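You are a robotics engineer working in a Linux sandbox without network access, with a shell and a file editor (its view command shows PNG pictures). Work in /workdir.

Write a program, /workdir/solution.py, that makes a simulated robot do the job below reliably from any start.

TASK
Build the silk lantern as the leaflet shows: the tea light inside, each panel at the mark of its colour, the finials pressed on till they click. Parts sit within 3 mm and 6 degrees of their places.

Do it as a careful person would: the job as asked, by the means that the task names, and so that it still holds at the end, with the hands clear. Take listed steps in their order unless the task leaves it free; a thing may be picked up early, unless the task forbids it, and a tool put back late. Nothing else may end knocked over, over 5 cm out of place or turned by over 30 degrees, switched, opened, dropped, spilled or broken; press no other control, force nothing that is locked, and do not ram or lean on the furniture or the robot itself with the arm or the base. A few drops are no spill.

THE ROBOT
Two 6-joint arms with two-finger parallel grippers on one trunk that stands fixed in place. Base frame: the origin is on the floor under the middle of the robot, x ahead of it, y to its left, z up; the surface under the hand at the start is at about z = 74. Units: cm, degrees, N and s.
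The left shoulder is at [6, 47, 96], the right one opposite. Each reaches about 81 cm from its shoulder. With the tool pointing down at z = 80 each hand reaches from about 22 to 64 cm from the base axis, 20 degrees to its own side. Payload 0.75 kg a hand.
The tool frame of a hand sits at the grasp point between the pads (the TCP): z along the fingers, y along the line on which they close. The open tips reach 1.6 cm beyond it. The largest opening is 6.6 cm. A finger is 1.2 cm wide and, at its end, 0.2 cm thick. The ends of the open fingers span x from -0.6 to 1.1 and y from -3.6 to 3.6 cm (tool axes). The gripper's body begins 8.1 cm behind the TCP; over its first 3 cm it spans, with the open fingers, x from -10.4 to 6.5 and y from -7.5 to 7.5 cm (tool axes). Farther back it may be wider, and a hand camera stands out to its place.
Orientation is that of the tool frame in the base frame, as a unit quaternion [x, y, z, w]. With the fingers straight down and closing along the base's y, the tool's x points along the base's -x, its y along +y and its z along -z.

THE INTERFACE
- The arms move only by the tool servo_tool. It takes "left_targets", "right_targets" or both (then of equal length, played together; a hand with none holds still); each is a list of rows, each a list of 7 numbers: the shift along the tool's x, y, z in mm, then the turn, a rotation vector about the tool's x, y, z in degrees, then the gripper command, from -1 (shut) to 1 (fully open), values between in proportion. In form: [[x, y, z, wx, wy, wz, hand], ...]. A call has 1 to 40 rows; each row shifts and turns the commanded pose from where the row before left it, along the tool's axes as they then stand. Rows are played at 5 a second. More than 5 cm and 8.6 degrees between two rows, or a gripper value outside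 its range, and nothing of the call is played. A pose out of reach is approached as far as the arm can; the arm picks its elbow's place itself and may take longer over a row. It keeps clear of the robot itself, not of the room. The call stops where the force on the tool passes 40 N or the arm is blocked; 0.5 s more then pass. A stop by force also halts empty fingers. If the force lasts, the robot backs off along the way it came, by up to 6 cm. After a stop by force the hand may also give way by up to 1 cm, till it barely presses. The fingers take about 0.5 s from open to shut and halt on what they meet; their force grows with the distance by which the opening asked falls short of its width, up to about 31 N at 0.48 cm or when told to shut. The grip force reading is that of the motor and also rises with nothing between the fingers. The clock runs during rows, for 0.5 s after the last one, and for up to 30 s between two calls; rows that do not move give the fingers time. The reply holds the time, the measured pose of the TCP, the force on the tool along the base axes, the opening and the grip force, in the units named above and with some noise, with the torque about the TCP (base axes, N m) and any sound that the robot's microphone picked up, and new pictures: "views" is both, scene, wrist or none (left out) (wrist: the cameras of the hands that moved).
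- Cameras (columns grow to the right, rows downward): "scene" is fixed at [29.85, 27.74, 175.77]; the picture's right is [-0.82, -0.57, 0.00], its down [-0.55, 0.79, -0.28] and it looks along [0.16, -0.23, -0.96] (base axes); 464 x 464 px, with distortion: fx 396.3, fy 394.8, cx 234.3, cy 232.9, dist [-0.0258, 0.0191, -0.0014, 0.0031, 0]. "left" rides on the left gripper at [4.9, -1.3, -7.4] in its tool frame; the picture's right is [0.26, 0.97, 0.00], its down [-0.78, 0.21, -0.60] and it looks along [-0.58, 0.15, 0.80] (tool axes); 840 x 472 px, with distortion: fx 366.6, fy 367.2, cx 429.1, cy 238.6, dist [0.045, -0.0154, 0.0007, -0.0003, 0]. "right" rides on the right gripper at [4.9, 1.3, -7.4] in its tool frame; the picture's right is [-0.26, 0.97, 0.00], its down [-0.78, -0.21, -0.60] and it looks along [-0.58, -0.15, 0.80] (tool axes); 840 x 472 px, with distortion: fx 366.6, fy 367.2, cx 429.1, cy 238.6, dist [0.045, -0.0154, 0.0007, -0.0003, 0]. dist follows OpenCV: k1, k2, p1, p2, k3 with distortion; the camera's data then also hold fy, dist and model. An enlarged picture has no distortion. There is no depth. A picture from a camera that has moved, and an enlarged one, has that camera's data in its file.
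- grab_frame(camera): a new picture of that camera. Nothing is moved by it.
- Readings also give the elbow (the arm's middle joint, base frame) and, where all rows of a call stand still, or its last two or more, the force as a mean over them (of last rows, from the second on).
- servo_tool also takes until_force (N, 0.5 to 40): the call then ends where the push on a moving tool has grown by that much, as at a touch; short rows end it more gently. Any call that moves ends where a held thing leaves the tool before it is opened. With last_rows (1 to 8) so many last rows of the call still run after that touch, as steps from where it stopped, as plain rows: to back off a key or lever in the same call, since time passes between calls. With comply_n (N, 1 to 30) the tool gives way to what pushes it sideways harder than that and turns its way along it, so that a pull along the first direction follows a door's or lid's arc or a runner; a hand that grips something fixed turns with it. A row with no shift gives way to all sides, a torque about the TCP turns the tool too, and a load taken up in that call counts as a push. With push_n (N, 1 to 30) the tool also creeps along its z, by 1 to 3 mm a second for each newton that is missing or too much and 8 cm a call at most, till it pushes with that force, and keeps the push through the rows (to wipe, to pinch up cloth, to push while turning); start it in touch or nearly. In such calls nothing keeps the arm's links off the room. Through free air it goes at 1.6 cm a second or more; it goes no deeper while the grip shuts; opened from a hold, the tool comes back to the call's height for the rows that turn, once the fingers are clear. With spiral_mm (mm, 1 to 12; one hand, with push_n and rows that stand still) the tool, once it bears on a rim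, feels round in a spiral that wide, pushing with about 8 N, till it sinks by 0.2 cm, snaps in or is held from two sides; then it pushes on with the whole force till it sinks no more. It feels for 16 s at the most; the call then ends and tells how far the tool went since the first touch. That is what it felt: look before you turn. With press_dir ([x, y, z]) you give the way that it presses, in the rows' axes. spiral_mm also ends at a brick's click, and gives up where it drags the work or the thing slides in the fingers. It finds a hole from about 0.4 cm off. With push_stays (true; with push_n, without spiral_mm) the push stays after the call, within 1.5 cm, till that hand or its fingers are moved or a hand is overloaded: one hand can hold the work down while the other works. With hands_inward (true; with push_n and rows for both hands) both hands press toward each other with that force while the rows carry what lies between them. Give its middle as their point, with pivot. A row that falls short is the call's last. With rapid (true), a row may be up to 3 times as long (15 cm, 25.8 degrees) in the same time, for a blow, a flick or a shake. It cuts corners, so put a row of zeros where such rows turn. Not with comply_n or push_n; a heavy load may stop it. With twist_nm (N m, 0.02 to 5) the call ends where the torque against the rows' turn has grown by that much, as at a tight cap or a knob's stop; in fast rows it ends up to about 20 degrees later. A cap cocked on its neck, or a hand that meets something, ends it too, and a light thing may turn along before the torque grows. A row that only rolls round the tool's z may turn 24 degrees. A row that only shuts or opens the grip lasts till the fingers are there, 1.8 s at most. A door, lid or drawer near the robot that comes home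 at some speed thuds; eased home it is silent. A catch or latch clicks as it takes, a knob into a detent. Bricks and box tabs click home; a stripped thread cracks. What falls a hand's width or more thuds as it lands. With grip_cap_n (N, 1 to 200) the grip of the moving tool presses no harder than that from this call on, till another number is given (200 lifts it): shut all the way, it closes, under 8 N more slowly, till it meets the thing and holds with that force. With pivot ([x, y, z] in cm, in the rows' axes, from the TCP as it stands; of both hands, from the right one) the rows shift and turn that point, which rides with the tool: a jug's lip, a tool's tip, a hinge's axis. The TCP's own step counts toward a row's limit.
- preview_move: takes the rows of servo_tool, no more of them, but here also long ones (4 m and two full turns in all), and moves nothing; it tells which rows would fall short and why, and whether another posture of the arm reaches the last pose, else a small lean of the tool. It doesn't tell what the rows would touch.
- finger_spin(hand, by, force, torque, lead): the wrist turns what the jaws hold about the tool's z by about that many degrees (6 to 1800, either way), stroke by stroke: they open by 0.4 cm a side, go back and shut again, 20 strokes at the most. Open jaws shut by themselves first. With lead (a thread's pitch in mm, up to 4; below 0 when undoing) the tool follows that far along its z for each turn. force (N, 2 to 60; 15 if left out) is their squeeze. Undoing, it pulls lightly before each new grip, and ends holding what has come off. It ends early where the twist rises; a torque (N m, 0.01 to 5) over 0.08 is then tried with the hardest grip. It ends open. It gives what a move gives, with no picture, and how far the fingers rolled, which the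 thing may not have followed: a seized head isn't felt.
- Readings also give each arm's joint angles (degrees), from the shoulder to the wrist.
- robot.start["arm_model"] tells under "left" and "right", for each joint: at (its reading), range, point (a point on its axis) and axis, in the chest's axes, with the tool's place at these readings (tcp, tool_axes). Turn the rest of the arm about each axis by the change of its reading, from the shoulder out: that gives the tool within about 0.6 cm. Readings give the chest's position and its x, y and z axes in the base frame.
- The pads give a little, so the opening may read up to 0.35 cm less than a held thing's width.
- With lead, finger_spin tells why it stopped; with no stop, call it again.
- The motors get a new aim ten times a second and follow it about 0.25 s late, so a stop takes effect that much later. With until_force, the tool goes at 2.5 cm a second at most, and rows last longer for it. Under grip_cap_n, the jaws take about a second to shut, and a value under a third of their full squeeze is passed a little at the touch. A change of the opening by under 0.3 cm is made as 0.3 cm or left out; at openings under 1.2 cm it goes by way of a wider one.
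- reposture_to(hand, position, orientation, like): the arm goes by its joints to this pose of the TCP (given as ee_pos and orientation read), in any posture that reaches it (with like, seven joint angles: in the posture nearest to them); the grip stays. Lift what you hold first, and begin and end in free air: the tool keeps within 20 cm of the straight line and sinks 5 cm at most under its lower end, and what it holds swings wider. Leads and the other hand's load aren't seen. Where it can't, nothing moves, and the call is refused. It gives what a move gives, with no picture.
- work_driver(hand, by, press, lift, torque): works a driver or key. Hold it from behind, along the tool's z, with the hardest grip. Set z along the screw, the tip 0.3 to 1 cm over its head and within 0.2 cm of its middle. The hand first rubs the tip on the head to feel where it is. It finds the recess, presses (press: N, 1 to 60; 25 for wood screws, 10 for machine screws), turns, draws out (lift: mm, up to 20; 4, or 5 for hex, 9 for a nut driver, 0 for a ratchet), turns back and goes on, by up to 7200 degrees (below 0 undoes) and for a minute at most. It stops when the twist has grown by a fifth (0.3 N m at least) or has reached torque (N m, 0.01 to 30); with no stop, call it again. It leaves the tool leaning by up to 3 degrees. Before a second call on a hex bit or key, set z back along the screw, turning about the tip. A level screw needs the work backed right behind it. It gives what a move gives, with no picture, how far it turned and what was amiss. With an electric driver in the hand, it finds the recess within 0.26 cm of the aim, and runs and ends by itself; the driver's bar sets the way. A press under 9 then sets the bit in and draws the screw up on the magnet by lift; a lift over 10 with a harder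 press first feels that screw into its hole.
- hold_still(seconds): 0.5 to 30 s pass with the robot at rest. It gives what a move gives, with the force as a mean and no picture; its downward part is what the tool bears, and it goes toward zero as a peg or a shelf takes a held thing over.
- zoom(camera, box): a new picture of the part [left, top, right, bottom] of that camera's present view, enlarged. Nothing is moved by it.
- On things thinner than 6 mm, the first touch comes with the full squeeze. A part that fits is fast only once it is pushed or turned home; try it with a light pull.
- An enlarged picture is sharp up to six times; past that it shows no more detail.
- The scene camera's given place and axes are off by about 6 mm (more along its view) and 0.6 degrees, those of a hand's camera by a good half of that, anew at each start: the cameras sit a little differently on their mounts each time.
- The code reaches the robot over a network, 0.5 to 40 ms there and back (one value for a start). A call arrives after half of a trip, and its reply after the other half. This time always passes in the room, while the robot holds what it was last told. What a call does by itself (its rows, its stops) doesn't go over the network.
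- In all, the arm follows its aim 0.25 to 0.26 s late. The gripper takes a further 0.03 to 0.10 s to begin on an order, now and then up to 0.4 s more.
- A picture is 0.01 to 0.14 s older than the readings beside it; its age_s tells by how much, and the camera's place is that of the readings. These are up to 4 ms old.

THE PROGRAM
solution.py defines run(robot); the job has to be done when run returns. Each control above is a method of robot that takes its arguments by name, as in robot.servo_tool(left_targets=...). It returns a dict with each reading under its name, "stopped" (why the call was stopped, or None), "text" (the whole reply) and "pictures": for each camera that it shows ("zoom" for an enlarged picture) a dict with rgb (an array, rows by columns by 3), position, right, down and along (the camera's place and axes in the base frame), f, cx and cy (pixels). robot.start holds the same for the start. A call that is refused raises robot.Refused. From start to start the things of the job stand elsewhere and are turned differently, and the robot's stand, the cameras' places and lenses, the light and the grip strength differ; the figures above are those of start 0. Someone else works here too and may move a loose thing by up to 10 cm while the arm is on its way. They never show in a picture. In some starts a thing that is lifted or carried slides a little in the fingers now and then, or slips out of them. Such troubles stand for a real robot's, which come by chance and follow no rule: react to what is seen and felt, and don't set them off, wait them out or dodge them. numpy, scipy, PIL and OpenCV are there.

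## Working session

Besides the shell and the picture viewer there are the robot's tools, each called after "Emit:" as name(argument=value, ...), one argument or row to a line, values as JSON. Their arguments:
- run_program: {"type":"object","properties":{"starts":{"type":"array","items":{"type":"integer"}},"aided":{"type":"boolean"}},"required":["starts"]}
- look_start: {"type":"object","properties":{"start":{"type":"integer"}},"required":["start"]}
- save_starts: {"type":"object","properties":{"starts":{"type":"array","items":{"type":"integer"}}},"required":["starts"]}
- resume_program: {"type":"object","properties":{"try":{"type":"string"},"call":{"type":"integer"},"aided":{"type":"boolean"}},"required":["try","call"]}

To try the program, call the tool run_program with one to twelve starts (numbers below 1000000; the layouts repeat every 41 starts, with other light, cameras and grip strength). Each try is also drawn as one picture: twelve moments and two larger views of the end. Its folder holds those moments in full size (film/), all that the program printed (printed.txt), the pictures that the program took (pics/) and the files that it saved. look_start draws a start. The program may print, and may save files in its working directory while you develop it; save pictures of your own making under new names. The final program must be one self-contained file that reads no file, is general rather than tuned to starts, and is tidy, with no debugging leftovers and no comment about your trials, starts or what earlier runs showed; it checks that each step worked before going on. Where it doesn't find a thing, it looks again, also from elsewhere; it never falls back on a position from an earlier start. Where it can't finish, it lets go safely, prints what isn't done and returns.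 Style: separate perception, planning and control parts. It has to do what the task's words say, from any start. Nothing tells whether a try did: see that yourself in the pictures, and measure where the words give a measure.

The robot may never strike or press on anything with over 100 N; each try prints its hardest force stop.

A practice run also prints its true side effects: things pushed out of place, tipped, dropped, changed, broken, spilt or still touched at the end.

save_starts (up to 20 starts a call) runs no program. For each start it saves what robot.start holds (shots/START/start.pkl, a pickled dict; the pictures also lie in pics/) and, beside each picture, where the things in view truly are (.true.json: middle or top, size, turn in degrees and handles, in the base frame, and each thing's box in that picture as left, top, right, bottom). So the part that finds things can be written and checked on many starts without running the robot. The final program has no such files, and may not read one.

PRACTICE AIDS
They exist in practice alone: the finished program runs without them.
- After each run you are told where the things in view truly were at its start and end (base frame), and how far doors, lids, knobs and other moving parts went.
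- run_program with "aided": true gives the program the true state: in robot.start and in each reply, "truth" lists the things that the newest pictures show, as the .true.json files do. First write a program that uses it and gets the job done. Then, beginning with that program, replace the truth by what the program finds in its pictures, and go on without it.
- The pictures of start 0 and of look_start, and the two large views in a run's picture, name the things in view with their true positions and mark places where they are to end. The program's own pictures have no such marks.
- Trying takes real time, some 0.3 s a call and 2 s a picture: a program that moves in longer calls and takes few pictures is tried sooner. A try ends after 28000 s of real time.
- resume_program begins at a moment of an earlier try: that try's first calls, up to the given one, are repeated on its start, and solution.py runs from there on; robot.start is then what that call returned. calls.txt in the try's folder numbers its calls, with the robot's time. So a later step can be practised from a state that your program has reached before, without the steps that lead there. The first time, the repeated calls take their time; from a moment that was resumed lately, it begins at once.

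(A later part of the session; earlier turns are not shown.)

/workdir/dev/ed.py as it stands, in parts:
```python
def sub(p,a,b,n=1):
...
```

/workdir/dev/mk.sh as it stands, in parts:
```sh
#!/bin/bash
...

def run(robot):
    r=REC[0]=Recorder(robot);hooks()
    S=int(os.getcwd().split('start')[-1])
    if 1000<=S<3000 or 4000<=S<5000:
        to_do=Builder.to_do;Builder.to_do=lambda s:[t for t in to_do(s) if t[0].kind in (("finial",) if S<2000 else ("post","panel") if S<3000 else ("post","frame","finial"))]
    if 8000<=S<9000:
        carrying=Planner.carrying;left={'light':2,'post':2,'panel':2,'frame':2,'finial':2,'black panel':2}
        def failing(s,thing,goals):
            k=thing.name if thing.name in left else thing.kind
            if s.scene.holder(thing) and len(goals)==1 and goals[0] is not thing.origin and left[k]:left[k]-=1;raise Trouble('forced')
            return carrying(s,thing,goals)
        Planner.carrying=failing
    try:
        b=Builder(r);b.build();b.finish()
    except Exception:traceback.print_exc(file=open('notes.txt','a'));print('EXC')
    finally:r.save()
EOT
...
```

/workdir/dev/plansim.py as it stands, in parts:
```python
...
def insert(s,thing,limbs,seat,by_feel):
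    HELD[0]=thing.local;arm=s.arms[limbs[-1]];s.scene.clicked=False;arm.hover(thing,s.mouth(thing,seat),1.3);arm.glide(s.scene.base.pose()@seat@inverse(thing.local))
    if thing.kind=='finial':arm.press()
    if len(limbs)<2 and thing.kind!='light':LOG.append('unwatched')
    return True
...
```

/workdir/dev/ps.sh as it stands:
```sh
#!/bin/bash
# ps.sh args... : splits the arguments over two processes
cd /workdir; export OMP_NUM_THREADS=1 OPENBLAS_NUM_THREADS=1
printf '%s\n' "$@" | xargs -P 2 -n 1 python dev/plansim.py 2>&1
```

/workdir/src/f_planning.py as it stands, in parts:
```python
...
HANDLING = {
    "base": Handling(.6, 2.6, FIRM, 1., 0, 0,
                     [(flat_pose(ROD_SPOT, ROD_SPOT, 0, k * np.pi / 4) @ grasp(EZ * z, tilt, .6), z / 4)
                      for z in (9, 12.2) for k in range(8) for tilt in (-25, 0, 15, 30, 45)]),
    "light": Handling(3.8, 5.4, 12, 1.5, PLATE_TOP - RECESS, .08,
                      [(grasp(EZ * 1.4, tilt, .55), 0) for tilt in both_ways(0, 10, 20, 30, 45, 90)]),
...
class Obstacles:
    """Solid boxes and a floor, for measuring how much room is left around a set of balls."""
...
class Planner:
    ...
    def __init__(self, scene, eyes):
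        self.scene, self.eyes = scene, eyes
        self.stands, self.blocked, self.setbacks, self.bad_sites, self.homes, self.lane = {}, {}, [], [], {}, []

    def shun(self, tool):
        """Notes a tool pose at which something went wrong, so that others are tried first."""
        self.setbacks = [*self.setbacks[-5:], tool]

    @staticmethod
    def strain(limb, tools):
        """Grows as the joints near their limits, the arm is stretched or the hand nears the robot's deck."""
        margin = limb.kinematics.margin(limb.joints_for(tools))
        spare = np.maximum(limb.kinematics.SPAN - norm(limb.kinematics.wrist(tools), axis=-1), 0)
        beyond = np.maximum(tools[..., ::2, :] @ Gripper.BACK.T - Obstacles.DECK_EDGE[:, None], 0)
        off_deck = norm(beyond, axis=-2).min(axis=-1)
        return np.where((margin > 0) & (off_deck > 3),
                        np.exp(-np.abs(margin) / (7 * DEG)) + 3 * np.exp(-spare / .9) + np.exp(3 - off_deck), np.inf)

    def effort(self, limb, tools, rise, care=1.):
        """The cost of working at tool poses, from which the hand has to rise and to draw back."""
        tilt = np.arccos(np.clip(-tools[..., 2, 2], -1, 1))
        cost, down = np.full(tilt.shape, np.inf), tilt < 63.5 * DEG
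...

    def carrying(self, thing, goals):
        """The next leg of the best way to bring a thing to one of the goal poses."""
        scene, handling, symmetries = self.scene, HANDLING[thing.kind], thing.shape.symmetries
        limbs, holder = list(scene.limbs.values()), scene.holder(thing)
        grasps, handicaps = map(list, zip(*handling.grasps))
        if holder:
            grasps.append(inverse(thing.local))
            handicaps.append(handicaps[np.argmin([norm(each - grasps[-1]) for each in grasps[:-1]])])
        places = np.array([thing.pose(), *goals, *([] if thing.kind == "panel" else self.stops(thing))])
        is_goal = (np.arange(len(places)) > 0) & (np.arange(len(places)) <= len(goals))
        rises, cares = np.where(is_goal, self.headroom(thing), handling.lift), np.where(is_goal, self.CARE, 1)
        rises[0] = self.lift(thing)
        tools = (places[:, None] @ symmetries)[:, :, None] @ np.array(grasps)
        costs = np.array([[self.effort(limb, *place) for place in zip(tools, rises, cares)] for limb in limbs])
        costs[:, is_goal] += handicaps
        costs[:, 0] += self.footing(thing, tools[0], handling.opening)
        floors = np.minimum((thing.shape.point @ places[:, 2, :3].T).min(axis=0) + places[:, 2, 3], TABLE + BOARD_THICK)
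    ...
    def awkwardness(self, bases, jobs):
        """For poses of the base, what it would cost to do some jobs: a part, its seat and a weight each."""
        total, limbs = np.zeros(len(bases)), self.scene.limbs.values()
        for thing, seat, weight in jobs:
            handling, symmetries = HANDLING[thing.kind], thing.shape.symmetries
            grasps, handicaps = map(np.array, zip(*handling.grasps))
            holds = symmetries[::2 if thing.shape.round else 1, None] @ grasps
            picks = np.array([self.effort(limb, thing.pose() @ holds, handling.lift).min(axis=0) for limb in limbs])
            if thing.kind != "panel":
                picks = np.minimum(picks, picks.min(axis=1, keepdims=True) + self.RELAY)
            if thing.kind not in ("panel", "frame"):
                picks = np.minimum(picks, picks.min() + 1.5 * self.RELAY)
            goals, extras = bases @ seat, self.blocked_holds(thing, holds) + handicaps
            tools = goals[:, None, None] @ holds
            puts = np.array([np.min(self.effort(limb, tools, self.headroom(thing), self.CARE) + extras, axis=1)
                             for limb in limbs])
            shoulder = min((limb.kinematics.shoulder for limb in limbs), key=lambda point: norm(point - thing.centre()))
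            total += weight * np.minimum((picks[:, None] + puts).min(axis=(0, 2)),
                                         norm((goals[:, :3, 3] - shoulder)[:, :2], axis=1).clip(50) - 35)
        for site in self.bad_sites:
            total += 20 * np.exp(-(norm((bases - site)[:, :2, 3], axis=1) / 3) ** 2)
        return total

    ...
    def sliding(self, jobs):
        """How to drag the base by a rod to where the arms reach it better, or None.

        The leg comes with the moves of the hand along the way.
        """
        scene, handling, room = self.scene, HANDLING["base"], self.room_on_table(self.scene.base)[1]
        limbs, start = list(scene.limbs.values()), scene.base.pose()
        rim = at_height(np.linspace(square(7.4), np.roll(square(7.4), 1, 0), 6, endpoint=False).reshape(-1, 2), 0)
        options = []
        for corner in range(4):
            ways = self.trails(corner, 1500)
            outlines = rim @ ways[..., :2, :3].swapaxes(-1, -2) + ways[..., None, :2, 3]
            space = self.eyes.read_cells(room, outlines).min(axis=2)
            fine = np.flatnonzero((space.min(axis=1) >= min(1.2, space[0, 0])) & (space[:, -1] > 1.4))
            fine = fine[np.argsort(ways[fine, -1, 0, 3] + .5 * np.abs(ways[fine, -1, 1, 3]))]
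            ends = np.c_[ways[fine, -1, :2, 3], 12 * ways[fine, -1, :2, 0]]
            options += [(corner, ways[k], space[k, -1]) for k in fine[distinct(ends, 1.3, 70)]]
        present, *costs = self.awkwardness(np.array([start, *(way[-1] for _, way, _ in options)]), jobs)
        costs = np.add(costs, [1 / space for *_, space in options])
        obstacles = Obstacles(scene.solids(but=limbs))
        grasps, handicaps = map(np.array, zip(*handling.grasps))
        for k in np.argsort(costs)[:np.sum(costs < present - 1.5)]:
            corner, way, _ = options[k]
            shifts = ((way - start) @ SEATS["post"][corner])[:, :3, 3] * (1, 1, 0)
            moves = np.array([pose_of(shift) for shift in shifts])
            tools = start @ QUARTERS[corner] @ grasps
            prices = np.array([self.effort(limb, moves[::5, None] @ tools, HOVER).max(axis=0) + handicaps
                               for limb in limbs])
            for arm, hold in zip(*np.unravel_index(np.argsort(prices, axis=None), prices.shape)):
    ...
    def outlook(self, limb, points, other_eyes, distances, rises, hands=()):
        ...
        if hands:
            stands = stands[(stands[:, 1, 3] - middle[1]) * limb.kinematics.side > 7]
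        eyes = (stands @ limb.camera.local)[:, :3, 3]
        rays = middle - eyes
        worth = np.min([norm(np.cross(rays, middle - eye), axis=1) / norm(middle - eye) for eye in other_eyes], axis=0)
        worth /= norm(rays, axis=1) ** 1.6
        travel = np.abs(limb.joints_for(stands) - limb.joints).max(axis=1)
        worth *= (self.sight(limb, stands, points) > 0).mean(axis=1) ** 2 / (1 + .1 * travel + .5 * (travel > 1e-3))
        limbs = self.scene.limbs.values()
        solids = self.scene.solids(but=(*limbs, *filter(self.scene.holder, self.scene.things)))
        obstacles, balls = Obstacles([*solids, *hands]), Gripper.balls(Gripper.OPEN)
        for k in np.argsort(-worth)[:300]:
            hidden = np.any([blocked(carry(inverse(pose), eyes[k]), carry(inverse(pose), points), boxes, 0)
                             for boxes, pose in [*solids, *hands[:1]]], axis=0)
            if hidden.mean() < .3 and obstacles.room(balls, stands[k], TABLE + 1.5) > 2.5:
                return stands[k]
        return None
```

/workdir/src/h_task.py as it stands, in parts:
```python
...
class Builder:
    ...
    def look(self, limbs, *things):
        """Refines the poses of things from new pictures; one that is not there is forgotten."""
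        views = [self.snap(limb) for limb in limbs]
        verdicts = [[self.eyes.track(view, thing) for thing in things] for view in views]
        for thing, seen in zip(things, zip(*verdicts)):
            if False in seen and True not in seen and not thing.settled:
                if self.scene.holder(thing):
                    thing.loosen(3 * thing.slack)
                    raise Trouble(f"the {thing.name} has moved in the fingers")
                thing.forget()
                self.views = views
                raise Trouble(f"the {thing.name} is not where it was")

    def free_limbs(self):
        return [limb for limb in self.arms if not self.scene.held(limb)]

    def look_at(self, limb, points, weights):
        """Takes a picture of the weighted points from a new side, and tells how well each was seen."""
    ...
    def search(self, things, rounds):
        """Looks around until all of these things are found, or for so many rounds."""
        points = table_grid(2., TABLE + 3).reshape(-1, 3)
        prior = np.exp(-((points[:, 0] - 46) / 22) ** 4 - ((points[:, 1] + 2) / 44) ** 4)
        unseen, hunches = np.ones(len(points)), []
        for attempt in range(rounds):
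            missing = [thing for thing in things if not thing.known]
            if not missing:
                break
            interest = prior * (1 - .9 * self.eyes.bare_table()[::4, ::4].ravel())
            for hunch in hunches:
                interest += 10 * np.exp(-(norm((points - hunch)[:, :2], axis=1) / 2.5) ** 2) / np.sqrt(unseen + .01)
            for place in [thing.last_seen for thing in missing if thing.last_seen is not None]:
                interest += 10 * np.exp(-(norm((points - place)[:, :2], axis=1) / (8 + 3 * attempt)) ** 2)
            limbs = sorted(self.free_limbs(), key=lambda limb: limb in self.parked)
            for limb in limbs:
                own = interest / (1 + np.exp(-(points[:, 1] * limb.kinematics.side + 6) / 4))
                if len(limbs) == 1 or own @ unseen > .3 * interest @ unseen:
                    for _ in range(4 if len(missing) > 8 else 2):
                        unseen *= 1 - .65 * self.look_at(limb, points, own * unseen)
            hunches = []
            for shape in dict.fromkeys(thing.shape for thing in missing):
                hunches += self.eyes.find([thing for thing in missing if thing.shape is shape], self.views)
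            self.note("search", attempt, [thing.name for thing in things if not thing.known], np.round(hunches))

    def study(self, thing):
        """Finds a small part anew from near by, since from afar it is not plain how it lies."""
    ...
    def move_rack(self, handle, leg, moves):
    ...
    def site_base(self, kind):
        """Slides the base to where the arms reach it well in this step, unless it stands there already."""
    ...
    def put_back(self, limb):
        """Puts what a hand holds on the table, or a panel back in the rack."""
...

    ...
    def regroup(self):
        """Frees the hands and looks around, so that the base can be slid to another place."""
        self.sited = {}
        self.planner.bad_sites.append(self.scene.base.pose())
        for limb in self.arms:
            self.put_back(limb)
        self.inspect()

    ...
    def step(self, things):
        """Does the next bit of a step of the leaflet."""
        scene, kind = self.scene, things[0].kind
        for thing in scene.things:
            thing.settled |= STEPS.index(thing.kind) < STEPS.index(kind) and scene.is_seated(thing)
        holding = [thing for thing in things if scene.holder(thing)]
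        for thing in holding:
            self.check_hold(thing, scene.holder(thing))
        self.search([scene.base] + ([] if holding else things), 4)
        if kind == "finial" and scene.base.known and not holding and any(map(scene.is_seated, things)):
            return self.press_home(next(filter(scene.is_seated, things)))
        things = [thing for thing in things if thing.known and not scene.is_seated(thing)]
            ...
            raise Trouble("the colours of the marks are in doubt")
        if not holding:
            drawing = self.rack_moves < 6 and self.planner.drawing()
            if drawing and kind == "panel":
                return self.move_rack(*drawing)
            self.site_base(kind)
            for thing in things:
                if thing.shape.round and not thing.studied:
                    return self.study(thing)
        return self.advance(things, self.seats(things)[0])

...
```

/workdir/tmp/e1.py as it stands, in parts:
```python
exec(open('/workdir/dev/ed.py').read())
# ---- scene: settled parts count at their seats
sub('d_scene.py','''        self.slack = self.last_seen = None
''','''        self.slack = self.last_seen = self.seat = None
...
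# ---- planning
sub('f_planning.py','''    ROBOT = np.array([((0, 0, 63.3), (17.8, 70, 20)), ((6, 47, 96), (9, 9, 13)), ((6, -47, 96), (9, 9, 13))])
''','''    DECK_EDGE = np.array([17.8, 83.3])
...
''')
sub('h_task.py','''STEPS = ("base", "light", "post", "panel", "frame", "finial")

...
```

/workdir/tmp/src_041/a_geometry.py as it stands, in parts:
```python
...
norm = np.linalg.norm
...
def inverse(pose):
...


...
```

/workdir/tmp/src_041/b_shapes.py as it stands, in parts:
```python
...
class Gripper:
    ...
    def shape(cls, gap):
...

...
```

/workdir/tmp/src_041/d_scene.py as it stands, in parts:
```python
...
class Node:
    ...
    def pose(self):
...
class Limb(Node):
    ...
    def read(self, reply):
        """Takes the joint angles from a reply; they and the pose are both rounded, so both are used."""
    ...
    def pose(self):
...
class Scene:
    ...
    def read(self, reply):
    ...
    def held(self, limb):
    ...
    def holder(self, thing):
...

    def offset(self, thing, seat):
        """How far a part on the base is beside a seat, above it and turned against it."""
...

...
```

View /workdir/tmp/a.png

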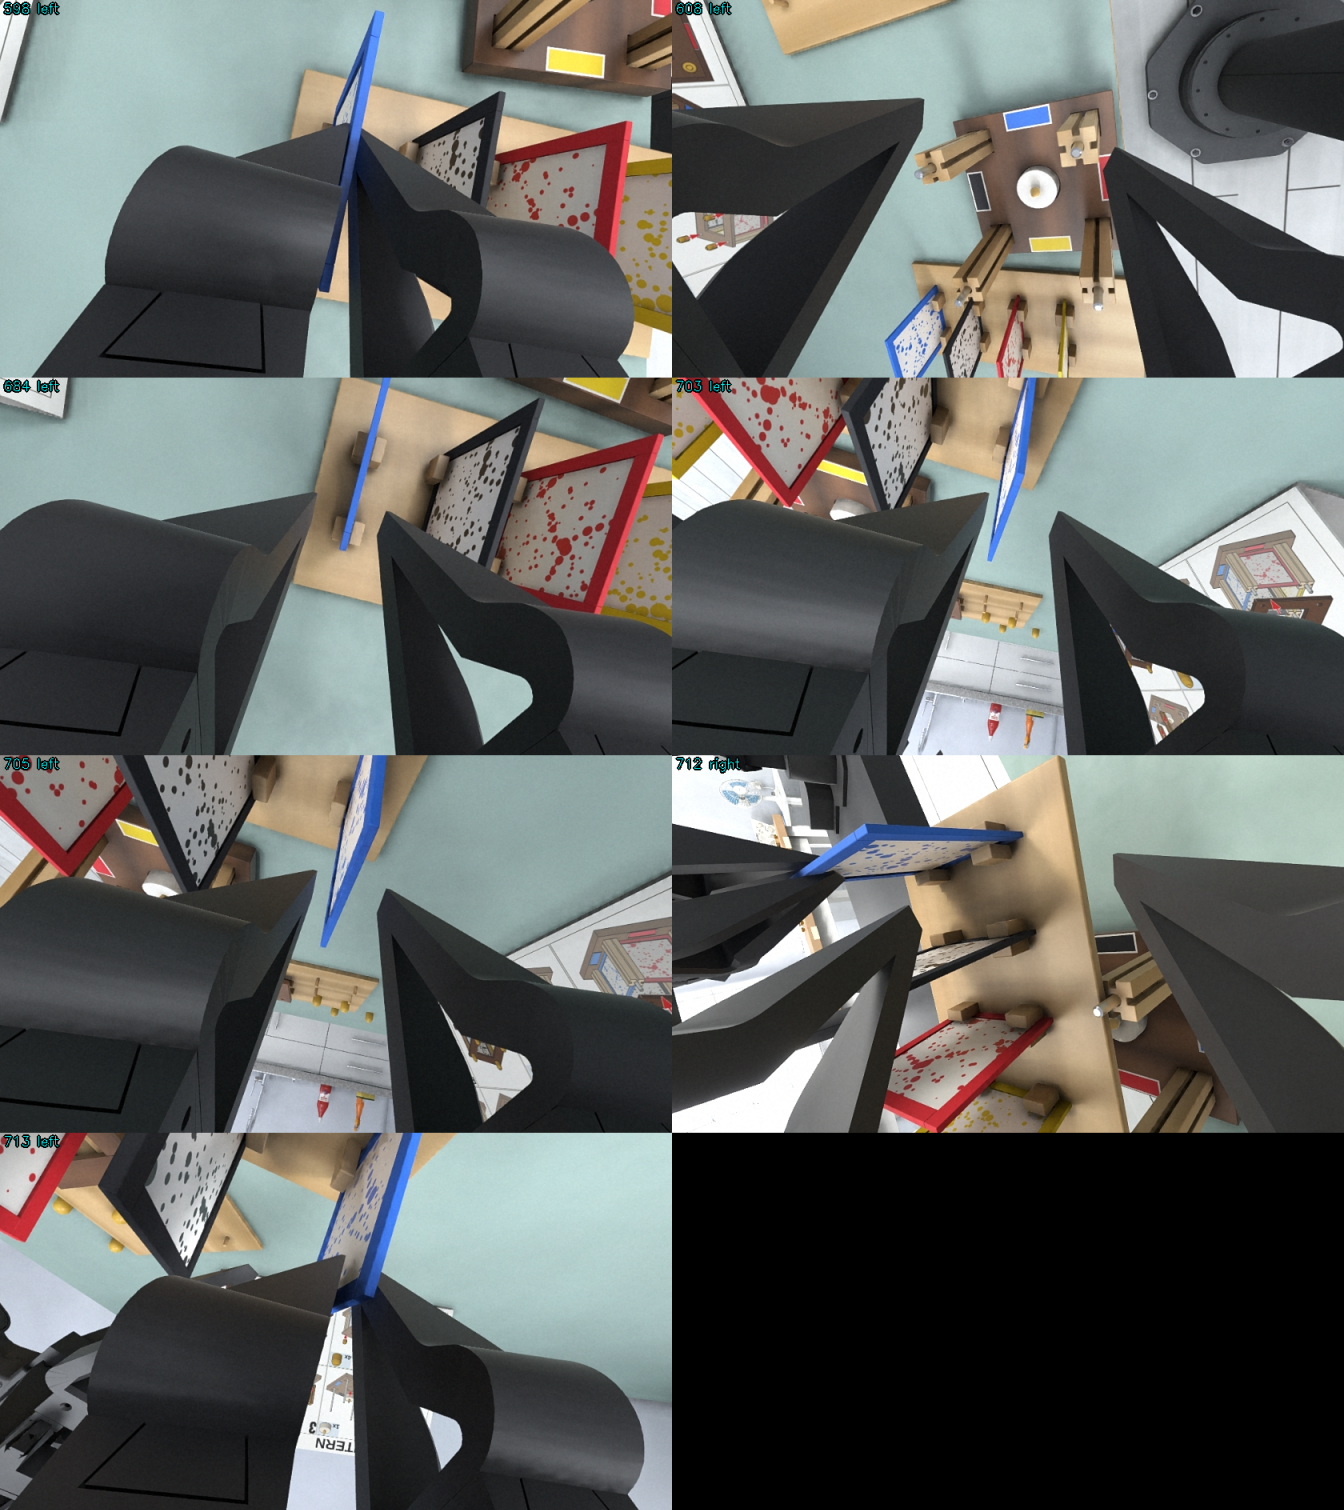

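```bash
cd /workdir && python - <<'E'
exec(open('dev/ed.py').read())
sub('f_planning.py','''        total, limbs = np.zeros(len(bases)), self.scene.limbs.values()
''','''        total, limbs = np.zeros(len(bases)), list(self.scene.limbs.values())
''')
sub('f_planning.py','''            if thing.kind != "panel":
                picks = np.minimum(picks, picks.min(axis=1''','''            if self.scene.holder(thing):
                picks[:] = np.inf
                picks[limbs.index(self.scene.holder(thing)), self.present_grasp(thing)] = 0
            if thing.kind != "panel":
                picks = np.minimum(picks, picks.min(axis=1''')
sub('f_planning.py','''            handicaps.append(handicaps[np.argmin([norm(each - grasps[-1]) for each in grasps[:-1]])])
''','''            handicaps.append(handicaps[self.present_grasp(thing)])
''')
sub('f_planning.py','''    def carrying(self, thing, goals):''','''    @staticmethod
    def present_grasp(thing):
        """Which of its grasps comes nearest to how a part is held."""
        return np.argmin([norm(each - inverse(thing.local)) for each, _ in HANDLING[thing.kind].grasps])

    def carrying(self, thing, goals):''')
sub('f_planning.py','''        """How to drag the base by a rod to where the arms reach it better, or None.''','''        """How a free hand can drag the base by a rod to where the arms reach it better, or None.''')
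sub('f_planning.py','''        limbs, start = list(scene.limbs.values()), scene.base.pose()
''','''        limbs, start = scene.free_limbs(), scene.base.pose()
''')
sub('f_planning.py','''        obstacles = Obstacles(scene.solids(but=limbs))
        grasps''','''        obstacles = Obstacles(scene.resting_solids())
        grasps''')
sub('f_planning.py','''        limbs = self.scene.limbs.values()
        solids = self.scene.solids(but=(*limbs, *filter(self.scene.holder, self.scene.things)))
''','''        solids = self.scene.resting_solids()
''')
sub('d_scene.py','''    def offset(self, thing, seat):''','''    def free_limbs(self):
        return [limb for limb in self.limbs.values() if not self.held(limb)]

    def offset(self, thing, seat):''')
s=open('src/d_scene.py').read().rstrip('\n')+'''

    def resting_solids(self):
        """The same without the hands and what they hold."""
        return self.solids(but=(*self.limbs.values(), *filter(self.holder, self.things)))
'''
open('src/d_scene.py','w').write(s)
sub('h_task.py','''    def free_limbs(self):
        return [limb for limb in self.arms if not self.scene.held(limb)]

''','')
sub('h_task.py','self.free_limbs()','self.scene.free_limbs()',0)
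sub('h_task.py','''        """Frees the hands and looks around, so that the base can be slid to another place."""
        self.sited = {}
        self.planner.bad_sites.append(self.scene.base.pose())
        for limb in self.arms:
            self.put_back(limb)
''','''        """Gets ready to slide the base to another place. A panel stays in the hand, as it may jam in the rack."""
        self.sited = {}
        self.planner.bad_sites.append(self.scene.base.pose())
        for thing in filter(self.scene.holder, self.scene.things):
            if thing.kind != "panel":
                self.put_back(self.scene.holder(thing))
''')
sub('h_task.py','''        if not holding:
            drawing = self.rack_moves < 6 and self.planner.drawing()
            if drawing and kind == "panel":
                return self.move_rack(*drawing)
            self.site_base(kind)
            for thing in things:
                if thing.shape.round and not thing.studied:
                    return self.study(thing)
''','''        drawing = not holding and self.rack_moves < 6 and self.planner.drawing()
        if drawing and kind == "panel":
            return self.move_rack(*drawing)
        self.site_base(kind)
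        for thing in things:
            if thing.shape.round and not thing.studied and not holding:
                return self.study(thing)
''')
E
grep -n "free_limbs" src/*.py; tail -c 300 src/d_scene.py; head -c 200 src/e_eyes.py; awk '$1>=121 && $1<=150' runs/047_start7089/notes.txt | grep -v CHECK | cut -c1-150 | head -20
```

```text
src/d_scene.py:189:    def free_limbs(self):
src/f_planning.py:315:        limbs, start = scene.free_limbs(), scene.base.pose()
src/h_task.py:87:            limbs = sorted(self.scene.free_limbs(), key=lambda limb: limb in self.parked)
src/h_task.py:101:        limb = min(self.scene.free_limbs(), key=lambda limb: norm(limb.kinematics.shoulder - centre))
src/h_task.py:486:        for limb in self.scene.free_limbs():
ipper.boxes(limb.gap), limb.tool.pose())
                         for limb in self.limbs.values() if limb not in but]

    def resting_solids(self):
        """The same without the hands and what they hold."""
        return self.solids(but=(*self.limbs.values(), *filter(self.holder, self.things)))


def lying(height, radius, tip=90):
    """The pose of a turned or square part on its side, its middle over the origin."""
    return pose_of(EZ * radius) @ spin(EY, tip * DEG) @ pose_of(-EZ * height121 t293.7   fit base m 0.85 seen 3250 like 0.89 sur 2 [ 0.2  1.6  0.8  0.1 -0.  -0.1]
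121 t293.7 TROUBLE no way to bring a tea light to its place
121 t293.7 slide right [47.11 -7.36] 168.48 59.05
124 t303.8   fit base m 0.26 seen 3202 like 0.26 sur 336 [-14.3   5.4  -0.6  -0.5   0.4   2.4]
126 t306.1 TROUBLE the base is not where it was
139 t332.4 search 0 [] []
139 t332.4 slide right [46.35 -6.04] -167.95 51.81
143 t349.5   fit base m 0.92 seen 2757 like 0.90 sur 1 [-0.3  0.2  0.7 -0.  -0.  -0. ]
143 t349.5 drift [-0.    0.01  0.  ] [-0.  0.  0.]
145 t352.0   fit base m 0.91 seen 2544 like 0.91 sur 1 [ 0.1 -0.   0.3  0.1 -0.   0. ]
145 t352.0 drift [-0.    0.01  0.  ] [0. 0. 0.]
146 t353.4 reach [-0.4 -0.6 -7.6] [1.6 2.  3.1]
147 t354.3 reach [-0.1  0.6 -2.3] [1.7 3.5 2.1]
148 t355.2 reach [ 0.1  0.8 -0.5] [2.3 1.7 1.3]
149 t356.3 gap 0.55
```

```bash
cd /workdir && (time bash dev/ps.sh $(for i in 0 1 2 3 4 5 6 7 8 9; do echo 043_start7048:$i; done) start40:0,1,2 start12:0,1,2 ) > tmp/o2.txt 2>&1; grep -c ^OK tmp/o2.txt; sed 's/ start[0-9]*//; s/!!the finial has not clicked //g; s/unwatched //g; s/no way to bring a //g; s/ to its place//g' tmp/o2.txt | grep -E "FAIL|Error|panel|Trace" | cut -c1-420; sed -i "s/left={'light':2,'post':2,'panel':2,'frame':2,'finial':2,'black panel':2}/left={'light':0,'post':2,'panel':2,'frame':0,'finial':0,'black panel':2}/" dev/mk.sh; bash dev/mk.sh
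```

```text
16
OK   043_start7048 37 2 base 53,-6 23s SLIDE(46,-5,-33) SLIDE(45,-4,-38) !!tea light SLIDE(44,-0,-19) SLIDE(44,-3,-18) !!tea light SLIDE(42,-8,-1) ligL-0:9* ligR+10:5* ligR-0:0 SLIDE(43,-0,-1) posR-0:7* posL+30:3 posR+22:2 posR+22:2 posR-15:1 DRAW panL+30:3 panL-0:1 !!red panel SLIDE(43,-6,-6) SLIDE(46,-2,-19) panL+30:3 DRAW panL+20:2 SLIDE(43,-7,-5) fraR-0:0 finR-20:1 finR-20:2 finR-32:2 finR-10:3
OK   043_start7048 37 8 base 52,-2 20s SLIDE(45,-6,-24) SLIDE(45,-4,-16) !!tea light SLIDE(45,-6,-27) SLIDE(45,-6,-26) ligL-0:10* ligR-20:6* ligR-0:1 SLIDE(45,-3,-31) posR+38:5 posR-30:4 posR+15:1 posR+22:2 DRAW !!blue panel SLIDE(50,-1,-21) SLIDE(44,1,-3) panL+40:5 panL-10:1 panL-10:1 DRAW panL+30:3 SLIDE(43,-7,6) fraR-0:0 finR-20:1 finR-20:2 finR-32:2 finR-10:3
OK   043_start7048 37 9 base 64,-3 19s SLIDE(43,-4,-88) !!tea light SLIDE(43,-7,-80) SLIDE(42,-8,-84) ligL-0:10* ligR-10:6* ligR-0:0 posR+30:3 posR-8:0 posR-15:1 posR+22:1 DRAW SLIDE(43,1,-103) SLIDE(44,1,-101) panL+30:3 panL-10:1 panL+10:1 DRAW !!yellow panel SLIDE(43,-5,-89) panL+40:4 fraR-0:0 finR-20:2 [spare1.1] finR-20:2 finR-32:2 finR-10:3
```

Emit:
run_program(
  starts=[8073,8044,8060,8076],
  aided=true,
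)

```text
start 8073: the program ran to its end; ended at 2128 s after 1325 calls; force stops 0; side effects: none; picture: runs/048_start8073/film.png
truly, at the start (base frame, cm): lantern base middle [57.1, -4.2, 80.3], turned -117.0 degrees; grooved post middle [57.2, -21.3, 79.5], turned -91.0 degrees; grooved post middle [63.7, -21.4, 79.5], turned -91.0 degrees; grooved post middle [57.1, -27.3, 79.5], turned -91.0 degrees; grooved post middle [63.6, -27.4, 79.5], turned -91.0 degrees; battery tea light middle [45.3, 23.4, 76.7], turned -11.0 degrees; red silk panel middle [55.9, 16.7, 79.3], turned -98.0 degrees; blue silk panel middle [66.8, 15.3, 79.3], turned -98.0 degrees; black silk panel middle [61.3, 16.0, 79.3], turned -98.0 degrees; yellow silk panel middle [50.4, 17.4, 79.3], turned -98.0 degrees; lantern top frame middle [45.8, -28.7, 76.4], turned -91.0 degrees; gold finial middle [57.6, -33.0, 75.8], turned 89.0 degrees; gold finial middle [63.4, -33.1, 75.8], turned 89.0 degrees; gold finial middle [61.9, -42.7, 75.0], turned 161.0 degrees; gold finial middle [69.9, -41.3, 75.0], turned 17.0 degrees
truly, at the end (base frame, cm): lantern base middle [42.9, -2.3, 80.3], turned -84.0 degrees; grooved post middle [37.4, 2.2, 80.2], turned -84.0 degrees; grooved post middle [48.3, -6.7, 80.2], turned 6.0 degrees; grooved post middle [47.4, 3.2, 80.1], turned -85.0 degrees; grooved post middle [38.3, -7.8, 80.1], turned 5.0 degrees; battery tea light middle [42.9, -2.3, 77.1], turned -107.0 degrees; red silk panel middle [37.9, -2.8, 80.3], turned -85.0 degrees; blue silk panel middle [43.3, -7.2, 80.3], turned 6.0 degrees; black silk panel middle [47.9, -1.8, 80.3], turned -85.0 degrees; yellow silk panel middle [42.4, 2.7, 80.3], turned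 -174.0 degrees; lantern top frame middle [42.9, -2.3, 85.3], turned -84.0 degrees; gold finial middle [47.4, 3.2, 86.8], turned 73.0 degrees; gold finial middle [37.4, 2.2, 86.8], turned 125.0 degrees; gold finial middle [48.3, -6.8, 86.8], turned -109.0 degrees; gold finial middle [38.4, -7.7, 86.8], turned 19.0 degrees; post board middle [52.9, -28.7, 75.2], turned -91.0 degrees
Trouble: no way to bring a tea light to its place
Trouble: forced
Trouble: no way to bring a post to its place
Trouble: forced
Trouble: no way to bring a blue panel to its place
Trouble: out of reach
Trouble: no way to bring a blue panel to its place
Trouble: forced
Trouble: no way to bring a black panel to its place
The lantern is built.
calls 1325 pictures 258 t 2128.2 real 2261 s, in calls 2069 s

start 8044: the program ran to its end; ended at 1829 s after 1160 calls; force stops 0; side effects: none; picture: runs/048_start8044/film.png
truly, at the start (base frame, cm): lantern base middle [49.1, -1.8, 80.3], turned -132.0 degrees; grooved post middle [47.7, -18.4, 79.5], turned -90.0 degrees; grooved post middle [54.2, -18.5, 79.5], turned -90.0 degrees; grooved post middle [47.7, -24.4, 79.5], turned -90.0 degrees; grooved post middle [54.2, -24.5, 79.5], turned -90.0 degrees; battery tea light middle [32.1, 23.7, 76.7], turned 98.0 degrees; red silk panel middle [44.9, 17.5, 79.3], turned -90.0 degrees; blue silk panel middle [55.9, 17.5, 79.3], turned -90.0 degrees; black silk panel middle [50.4, 17.5, 79.3], turned -90.0 degrees; yellow silk panel middle [39.4, 17.5, 79.3], turned -90.0 degrees; lantern top frame middle [36.4, -25.9, 76.4], turned -90.0 degrees; gold finial middle [48.2, -30.1, 75.8], turned 90.0 degrees; gold finial middle [54.0, -30.2, 75.8], turned 90.0 degrees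; gold finial middle [46.9, -33.4, 75.8], turned -166.0 degrees; gold finial middle [54.0, -35.2, 75.8], turned 90.0 degrees; panel board middle [45.0, 17.5, 75.3], turned -90.0 degrees
truly, at the end (base frame, cm): lantern base middle [38.5, -1.3, 80.3], turned 135.0 degrees; grooved post middle [38.5, -8.4, 80.1], turned 135.0 degrees; grooved post middle [31.4, -1.3, 80.1], turned -45.0 degrees; grooved post middle [45.6, -1.4, 80.1], turned -45.0 degrees; grooved post middle [38.5, 5.7, 80.1], turned -135.0 degrees; battery tea light middle [38.5, -1.3, 77.1], turned -37.0 degrees; red silk panel middle [42.0, 2.2, 80.3], turned -45.0 degrees; black silk panel middle [35.0, -4.9, 80.3], turned -45.0 degrees; yellow silk panel middle [42.0, -4.9, 80.3], turned 45.0 degrees; lantern top frame middle [38.4, -1.4, 85.3], turned 135.0 degrees; gold finial middle [38.5, 5.7, 86.8], turned 43.0 degrees; gold finial middle [31.4, -1.3, 86.8], turned 149.0 degrees; gold finial middle [45.6, -1.3, 86.8], turned 141.0 degrees; gold finial middle [38.5, -8.4, 86.8], turned 81.0 degrees; post board middle [43.1, -26.0, 75.2], turned -90.0 degrees; panel board middle [44.9, 17.5, 75.3], turned -90.0 degrees
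Trouble: forced
Trouble: no way to bring a post to its place
Trouble: forced
Trouble: no way to bring a yellow panel to its place
Trouble: out of reach
Trouble: no way to bring a yellow panel to its place
Trouble: forced
Trouble: no way to bring a black panel to its place
The lantern is built.
calls 1160 pictures 248 t 1829.3 real 2018 s, in calls 1833 s

start 8060: the program ran to its end; ended at 1890 s after 1190 calls; force stops 0; side effects: none; picture: runs/048_start8060/film.png
truly, at the start (base frame, cm): lantern base middle [54.5, 9.4, 80.3], turned -137.0 degrees; grooved post middle [54.5, -8.0, 79.5], turned -90.0 degrees; grooved post middle [61.0, -8.0, 79.5], turned -90.0 degrees; grooved post middle [54.5, -14.0, 79.5], turned -90.0 degrees; grooved post middle [61.0, -14.0, 79.5], turned -90.0 degrees; battery tea light middle [35.0, 32.8, 76.5], turned 114.0 degrees; red silk panel middle [50.4, 32.7, 79.3], turned -107.0 degrees; blue silk panel middle [60.9, 29.4, 79.3], turned -107.0 degrees; black silk panel middle [55.7, 31.1, 79.3], turned -107.0 degrees; yellow silk panel middle [45.2, 34.3, 79.3], turned -107.0 degrees; lantern top frame middle [43.2, -15.5, 76.4], turned -90.0 degrees; gold finial middle [55.0, -19.7, 75.8], turned 90.0 degrees; gold finial middle [63.4, -21.3, 75.8], turned -166.0 degrees; gold finial middle [54.4, -28.9, 74.9], turned 177.0 degrees; gold finial middle [62.9, -28.7, 74.9], turned -160.0 degrees; panel board middle [50.6, 32.6, 75.3], turned -107.0 degrees
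truly, at the end (base frame, cm): lantern base middle [39.6, 7.5, 80.3], turned 155.0 degrees; grooved post middle [42.0, 0.9, 80.1], turned -25.0 degrees; grooved post middle [33.0, 5.1, 80.2], turned -25.0 degrees; grooved post middle [46.3, 9.9, 80.2], turned 157.0 degrees; grooved post middle [37.2, 14.2, 80.1], turned -25.0 degrees; battery tea light middle [39.6, 7.6, 77.1], turned 179.0 degrees; red silk panel middle [41.8, 12.0, 80.3], turned 155.0 degrees; blue silk panel middle [35.1, 9.6, 80.3], turned -116.0 degrees; black silk panel middle [37.5, 3.0, 80.3], turned -25.0 degrees; yellow silk panel middle [44.1, 5.4, 80.3], turned 64.0 degrees; lantern top frame middle [39.6, 7.5, 85.3], turned -115.0 degrees; gold finial middle [46.3, 9.9, 86.8], turned 171.0 degrees; gold finial middle [37.2, 14.1, 86.8], turned -104.0 degrees; gold finial middle [42.0, 0.8, 86.8], turned -158.0 degrees; gold finial middle [33.0, 5.1, 86.8], turned 1.0 degrees; panel board middle [50.4, 32.7, 75.3], turned -107.0 degrees
Trouble: forced
Trouble: no way to bring a post to its place
Trouble: the yellow panel is not where it was
Trouble: forced
Trouble: no way to bring a yellow panel to its place
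Trouble: forced
Trouble: no way to bring a black panel to its place
The lantern is built.
calls 1190 pictures 240 t 1889.9 real 2020 s, in calls 1831 s

start 8076: the program ran to its end; ended at 1707 s after 1069 calls; force stops 0; side effects: none; picture: runs/048_start8076/film.png
truly, at the start (base frame, cm): lantern base middle [55.5, -3.2, 80.3], turned -2.0 degrees; grooved post middle [52.2, -17.3, 79.5], turned -92.0 degrees; grooved post middle [58.7, -17.6, 79.5], turned -92.0 degrees; grooved post middle [52.0, -23.3, 79.5], turned -92.0 degrees; grooved post middle [58.4, -23.6, 79.5], turned -92.0 degrees; battery tea light middle [35.8, 17.9, 76.4], turned -3.0 degrees; red silk panel middle [50.8, 20.0, 79.3], turned -76.0 degrees; blue silk panel middle [61.5, 22.6, 79.3], turned -76.0 degrees; black silk panel middle [56.1, 21.3, 79.3], turned -76.0 degrees; yellow silk panel middle [45.5, 18.6, 79.3], turned -76.0 degrees; lantern top frame middle [40.6, -24.3, 76.4], turned -92.0 degrees; gold finial middle [52.1, -26.9, 75.8], turned -116.0 degrees; gold finial middle [59.3, -32.0, 75.8], turned -79.0 degrees; gold finial middle [54.1, -35.9, 75.8], turned -108.0 degrees; gold finial middle [60.5, -36.0, 75.8], turned -155.0 degrees; panel board middle [50.9, 20.0, 75.3], turned -76.0 degrees
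truly, at the end (base frame, cm): lantern base middle [37.2, 0.9, 80.3], turned 1.0 degrees; grooved post middle [32.1, 5.8, 80.1], turned 1.0 degrees; grooved post middle [32.3, -4.2, 80.1], turned -89.0 degrees; grooved post middle [42.1, 5.9, 80.1], turned -89.0 degrees; grooved post middle [42.3, -4.1, 80.1], turned 1.0 degrees; battery tea light middle [37.2, 0.8, 77.1], turned -99.0 degrees; blue silk panel middle [42.3, 0.9, 80.3], turned -89.0 degrees; black silk panel middle [37.1, 5.9, 80.3], turned 1.0 degrees; lantern top frame middle [37.2, 0.8, 85.3], turned 91.0 degrees; gold finial middle [42.3, -4.1, 86.8], turned -62.0 degrees; gold finial middle [32.1, 5.8, 86.8], turned -1.0 degrees; gold finial middle [42.1, 5.9, 86.8], turned -125.0 degrees; gold finial middle [32.3, -4.2, 86.8], turned -102.0 degrees; post board middle [47.4, -24.6, 75.2], turned -92.0 degrees; panel board middle [50.8, 20.1, 75.3], turned -76.0 degrees
Trouble: the base is not where it was
Trouble: forced
Trouble: no way to bring a post to its place
Trouble: forced
Trouble: no way to bring a yellow panel to its place
Trouble: forced
Trouble: no way to bring a black panel to its place
Trouble: no clear way
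The lantern is built.
calls 1069 pictures 238 t 1706.7 real 1813 s, in calls 1631 s
```

```bash
cd /workdir && cp tmp/final_042.py solution.py; cat > dev/br.sh <<'E'
for r in "$@"; do echo == $r; grep -E "TROUBLE|PLAN|slide|STOP|DRAW|EXC|Error" $r/notes.txt | awk '{ if($3=="PLAN"){printf "%s:%s ",$1,$4} else if($3=="slide"){printf "SLIDE-%s%s,%s,%s ",substr($4,1,1),$5,$6,$7} else {$2="";printf "!%s! ",substr($0,1,70)} }' | cut -c1-1200; echo; done
E
bash dev/br.sh runs/048_*
```

```text
== runs/048_start8044
SLIDE-r[32.57,0.06],86.49 53:tea 102:post !112  TROUBLE forced! !131  TROUBLE no way to bring a post to its place! SLIDE-r[38.55,-3.04],69.27 SLIDE-l[32.29,0.91],94.99 164:post 210:post 264:post 309:post SLIDE-l[38.7,0.71],94.96 SLIDE-r[33.27,0.39],76.93 392:yellow !404  TROUBLE forced! !408  TROUBLE no way to bring a yellow panel to its place! SLIDE-r[38.21,-0.26],77.28 424:yellow !462  TROUBLE out of reach! !466  TROUBLE no way to bring a yellow panel to its place! SLIDE-r[31.86,1.19],91.62 SLIDE-r[32.35,-3.39],88.56 497:yellow 574:red 635:black !646  TROUBLE forced! !649  TROUBLE no way to bring a black panel to its place! SLIDE-r[39.74,-1.11],57.46 666:black 727:blue 793:top 879:finial 954:finial 1040:finial 1091:finial 

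== runs/048_start8060
SLIDE-l[37.7,5.3],90.24 65:tea 83:tea 116:post !128  TROUBLE forced! !145  TROUBLE no way to bring a post to its place! SLIDE-l[37.72,8.32],88.13 161:post 183:post 250:post 336:post 393:post 446:yellow !451  TROUBLE the yellow panel is not where it was! 463:yellow !474  TROUBLE forced! !477  TROUBLE no way to bring a yellow panel to its place! SLIDE-r[39.74,13.11],87.11 494:yellow 568:red 615:black !627  TROUBLE forced! !630  TROUBLE no way to bring a black panel to its place! SLIDE-r[39.32,7.08],71.86 648:black 703:blue 774:top 863:finial 929:finial 1029:finial 1074:finial 1105:finial 

== runs/048_start8073
SLIDE-r[42.51,-3.84],178.5 !71  TROUBLE no way to bring a tea light to its place! SLIDE-r[43.51,-7.01],-176.89 88:tea 110:tea 130:tea 187:post !199  TROUBLE forced! !216  TROUBLE no way to bring a post to its place! SLIDE-r[42.88,-1.45],176.73 SLIDE-l[43.79,-0.95],173.17 249:post 316:post 392:post 457:post !502  DRAW yellow panel [-8.93 1.13 -0. ]! SLIDE-r[42.82,0.57],174.82 532:blue !543  TROUBLE forced! !547  TROUBLE no way to bring a blue panel to its place! SLIDE-r[43.74,-1.47],172.55 SLIDE-r[45.29,0.91],176.52 577:blue !583  TROUBLE out of reach! !588  TROUBLE no way to bring a blue panel to its place! SLIDE-r[43.59,-2.72],170.36 SLIDE-r[46.04,1.12],173.56 619:blue 672:black !684  TROUBLE forced! !689  TROUBLE no way to bring a black panel to its place! SLIDE-r[42.42,-2.56],178.47 704:black 741:red !819  DRAW yellow panel [ 8.23 -1.05 0. ]! 836:yellow 907:top 1000:finial !1048  STOPPED stopped in row 3 (right hand): it sank and bears again, ! 1065:finial 1175:finial 1234:finial 

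== runs/048_start8076
SLIDE-l[39.6,0.04],-160.0 !33  TROUBLE the base is not where it was! SLIDE-r[38.25,-0.41],166.06 73:tea 109:post !120  TROUBLE forced! !138  TROUBLE no way to bring a post to its place! SLIDE-r[42.78,-2.95],171.66 155:post 198:post 253:post 307:post SLIDE-l[36.38,0.93],-178.87 380:yellow !390  TROUBLE forced! !394  TROUBLE no way to bring a yellow panel to its place! SLIDE-r[42.16,1.64],173.46 410:yellow 524:red 606:black !616  TROUBLE forced! !619  TROUBLE no way to bring a black panel to its place! SLIDE-r[36.33,0.56],179.44 635:black 681:blue 733:top !747  TROUBLE no clear way! 747:top 823:finial 893:finial 933:finial 992:finial !1047  STOPPED stopped in row 3 (right hand): it sank and bears again, ! 
```

View /workdir/runs/048_start8073/film.png

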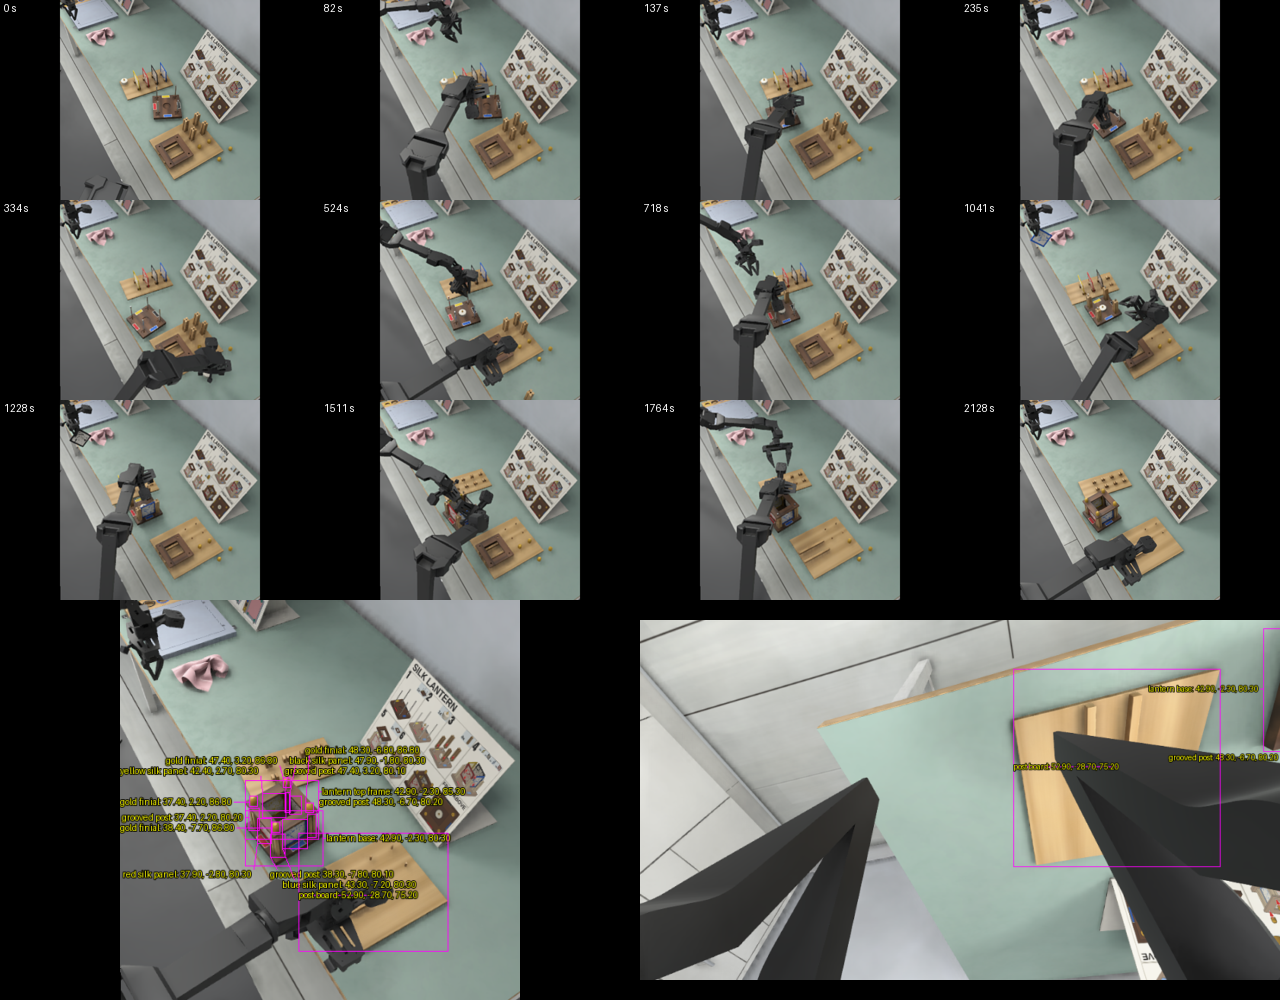

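```bash
cd /workdir && python dev/final.py tmp/final_049.py; diff tmp/final_042.py tmp/final_049.py; awk 'length>120' tmp/final_049.py | wc -l; rm -rf tmp/src_048; cp -r src tmp/src_048
```

```text
unused def run
unused local read_marks votes
unused local read_marks votes
unused name votes 1139
unused name votes 1142
2572 lines -> tmp/final_049.py
933a934,936
>     def free_limbs(self):
>         return [limb for limb in self.limbs.values() if not self.held(limb)]
> 
993a997,1000
>     def resting_solids(self):
>         """The same without the hands and what they hold."""
>         return self.solids(but=(*self.limbs.values(), *filter(self.holder, self.things)))
> 
1415a1423,1424
>     # Strain counts for more at a seat, which may turn out to be a little farther off than it seemed.
>     CARE = 2.
1436c1445
<     def effort(self, limb, tools, rise):
---
>     def effort(self, limb, tools, rise, care=1.):
1441c1450
<         cost[down] = (tilt[down] / (30 * DEG)) ** 2 + np.max(
---
>         cost[down] = (tilt[down] / (30 * DEG)) ** 2 + care * np.max(
1500a1510,1514
>     @staticmethod
>     def present_grasp(thing):
>         """Which of its grasps comes nearest to how a part is held."""
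>         return np.argmin([norm(each - inverse(thing.local)) for each, _ in HANDLING[thing.kind].grasps])
> 
1508c1522
<             handicaps.append(handicaps[np.argmin([norm(each - grasps[-1]) for each in grasps[:-1]])])
---
>             handicaps.append(handicaps[self.present_grasp(thing)])
1511c1525
<         rises = np.where(is_goal, self.headroom(thing), handling.lift)
---
>         rises, cares = np.where(is_goal, self.headroom(thing), handling.lift), np.where(is_goal, self.CARE, 1)
1514c1528
<         costs = np.array([[self.effort(limb, *place) for place in zip(tools, rises)] for limb in limbs])
---
>         costs = np.array([[self.effort(limb, *place) for place in zip(tools, rises, cares)] for limb in limbs])
1578c1592
<         total, limbs = np.zeros(len(bases)), self.scene.limbs.values()
---
>         total, limbs = np.zeros(len(bases)), list(self.scene.limbs.values())
1583a1598,1600
>             if self.scene.holder(thing):
>                 picks[:] = np.inf
>                 picks[limbs.index(self.scene.holder(thing)), self.present_grasp(thing)] = 0
1590c1607,1608
<             puts = np.array([np.min(self.effort(limb, tools, self.headroom(thing)) + extras, axis=1) for limb in limbs])
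---
>             puts = np.array([np.min(self.effort(limb, tools, self.headroom(thing), self.CARE) + extras, axis=1)
>                              for limb in limbs])
1614c1632
<         """How to drag the base by a rod to where the arms reach it better, or None.
---
>         """How a free hand can drag the base by a rod to where the arms reach it better, or None.
1619c1637
<         limbs, start = list(scene.limbs.values()), scene.base.pose()
---
>         limbs, start = scene.free_limbs(), scene.base.pose()
1632c1650
<         obstacles = Obstacles(scene.solids(but=limbs))
---
>         obstacles = Obstacles(scene.resting_solids())
1814,1815c1832
<         limbs = self.scene.limbs.values()
<         solids = self.scene.solids(but=(*limbs, *filter(self.scene.holder, self.scene.things)))
---
>         solids = self.scene.resting_solids()
2098,2100d2114
<     def free_limbs(self):
<         return [limb for limb in self.arms if not self.scene.held(limb)]
< 
2124c2138
<             limbs = sorted(self.free_limbs(), key=lambda limb: limb in self.parked)
---
>             limbs = sorted(self.scene.free_limbs(), key=lambda limb: limb in self.parked)
2137c2151
<         limb = min(self.free_limbs(), key=lambda limb: norm(limb.kinematics.shoulder - centre))
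---
>         limb = min(self.scene.free_limbs(), key=lambda limb: norm(limb.kinematics.shoulder - centre))
2213c2227
<         """Takes hold of a thing and draws it over the table."""
---
>         """Takes hold of a thing and draws it over the table, with the other hand out of the way."""
2214a2229
>         self.park(self.other(limb))
2265a2281,2288
>     def put_back(self, limb):
>         """Puts what a hand holds on the table, or a panel back in the rack."""
>         for _ in range(4):
>             with suppress(Trouble):
>                 for thing in self.scene.held(limb):
>                     places = [thing.origin] if thing.kind == "panel" else self.planner.stops(thing)
>                     self.set_down(thing, self.planner.carrying(thing, places))
> 
2423a2447,2455
>     def regroup(self):
>         """Gets ready to slide the base to another place. A panel stays in the hand, as it may jam in the rack."""
>         self.sited = {}
>         self.planner.bad_sites.append(self.scene.base.pose())
>         for thing in filter(self.scene.holder, self.scene.things):
>             if thing.kind != "panel":
>                 self.put_back(self.scene.holder(thing))
>         self.inspect()
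> 
2431,2432c2463
<             self.sited = {}
<             self.planner.bad_sites.append(scene.base.pose())
---
>             self.regroup()
2477,2484c2508,2514
<         if not holding:
<             drawing = self.rack_moves < 6 and self.planner.drawing()
<             if drawing and kind == "panel":
<                 return self.move_rack(*drawing)
<             self.site_base(kind)
<             for thing in things:
<                 if thing.shape.round and not thing.studied:
<                     return self.study(thing)
---
>         drawing = not holding and self.rack_moves < 6 and self.planner.drawing()
>         if drawing and kind == "panel":
>             return self.move_rack(*drawing)
>         self.site_base(kind)
>         for thing in things:
>             if thing.shape.round and not thing.studied and not holding:
>                 return self.study(thing)
2491c2521
<         for limb in self.free_limbs():
---
>         for limb in self.scene.free_limbs():
2513c2543
<                 troubles = 0
---
>                 troubles, self.planner.bad_sites = 0, []
2516,2521c2546,2547
<         """Puts what a hand holds on the table, or a panel back in the rack. If need be it is lowered where it is."""
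<         for _ in range(4):
<             with suppress(Trouble):
<                 for thing in self.scene.held(limb):
<                     places = [thing.origin] if thing.kind == "panel" else self.planner.stops(thing)
<                     self.set_down(thing, self.planner.carrying(thing, places))
---
>         """Puts back what a hand holds. If need be it is lowered where it is."""
>         self.put_back(limb)
0
```

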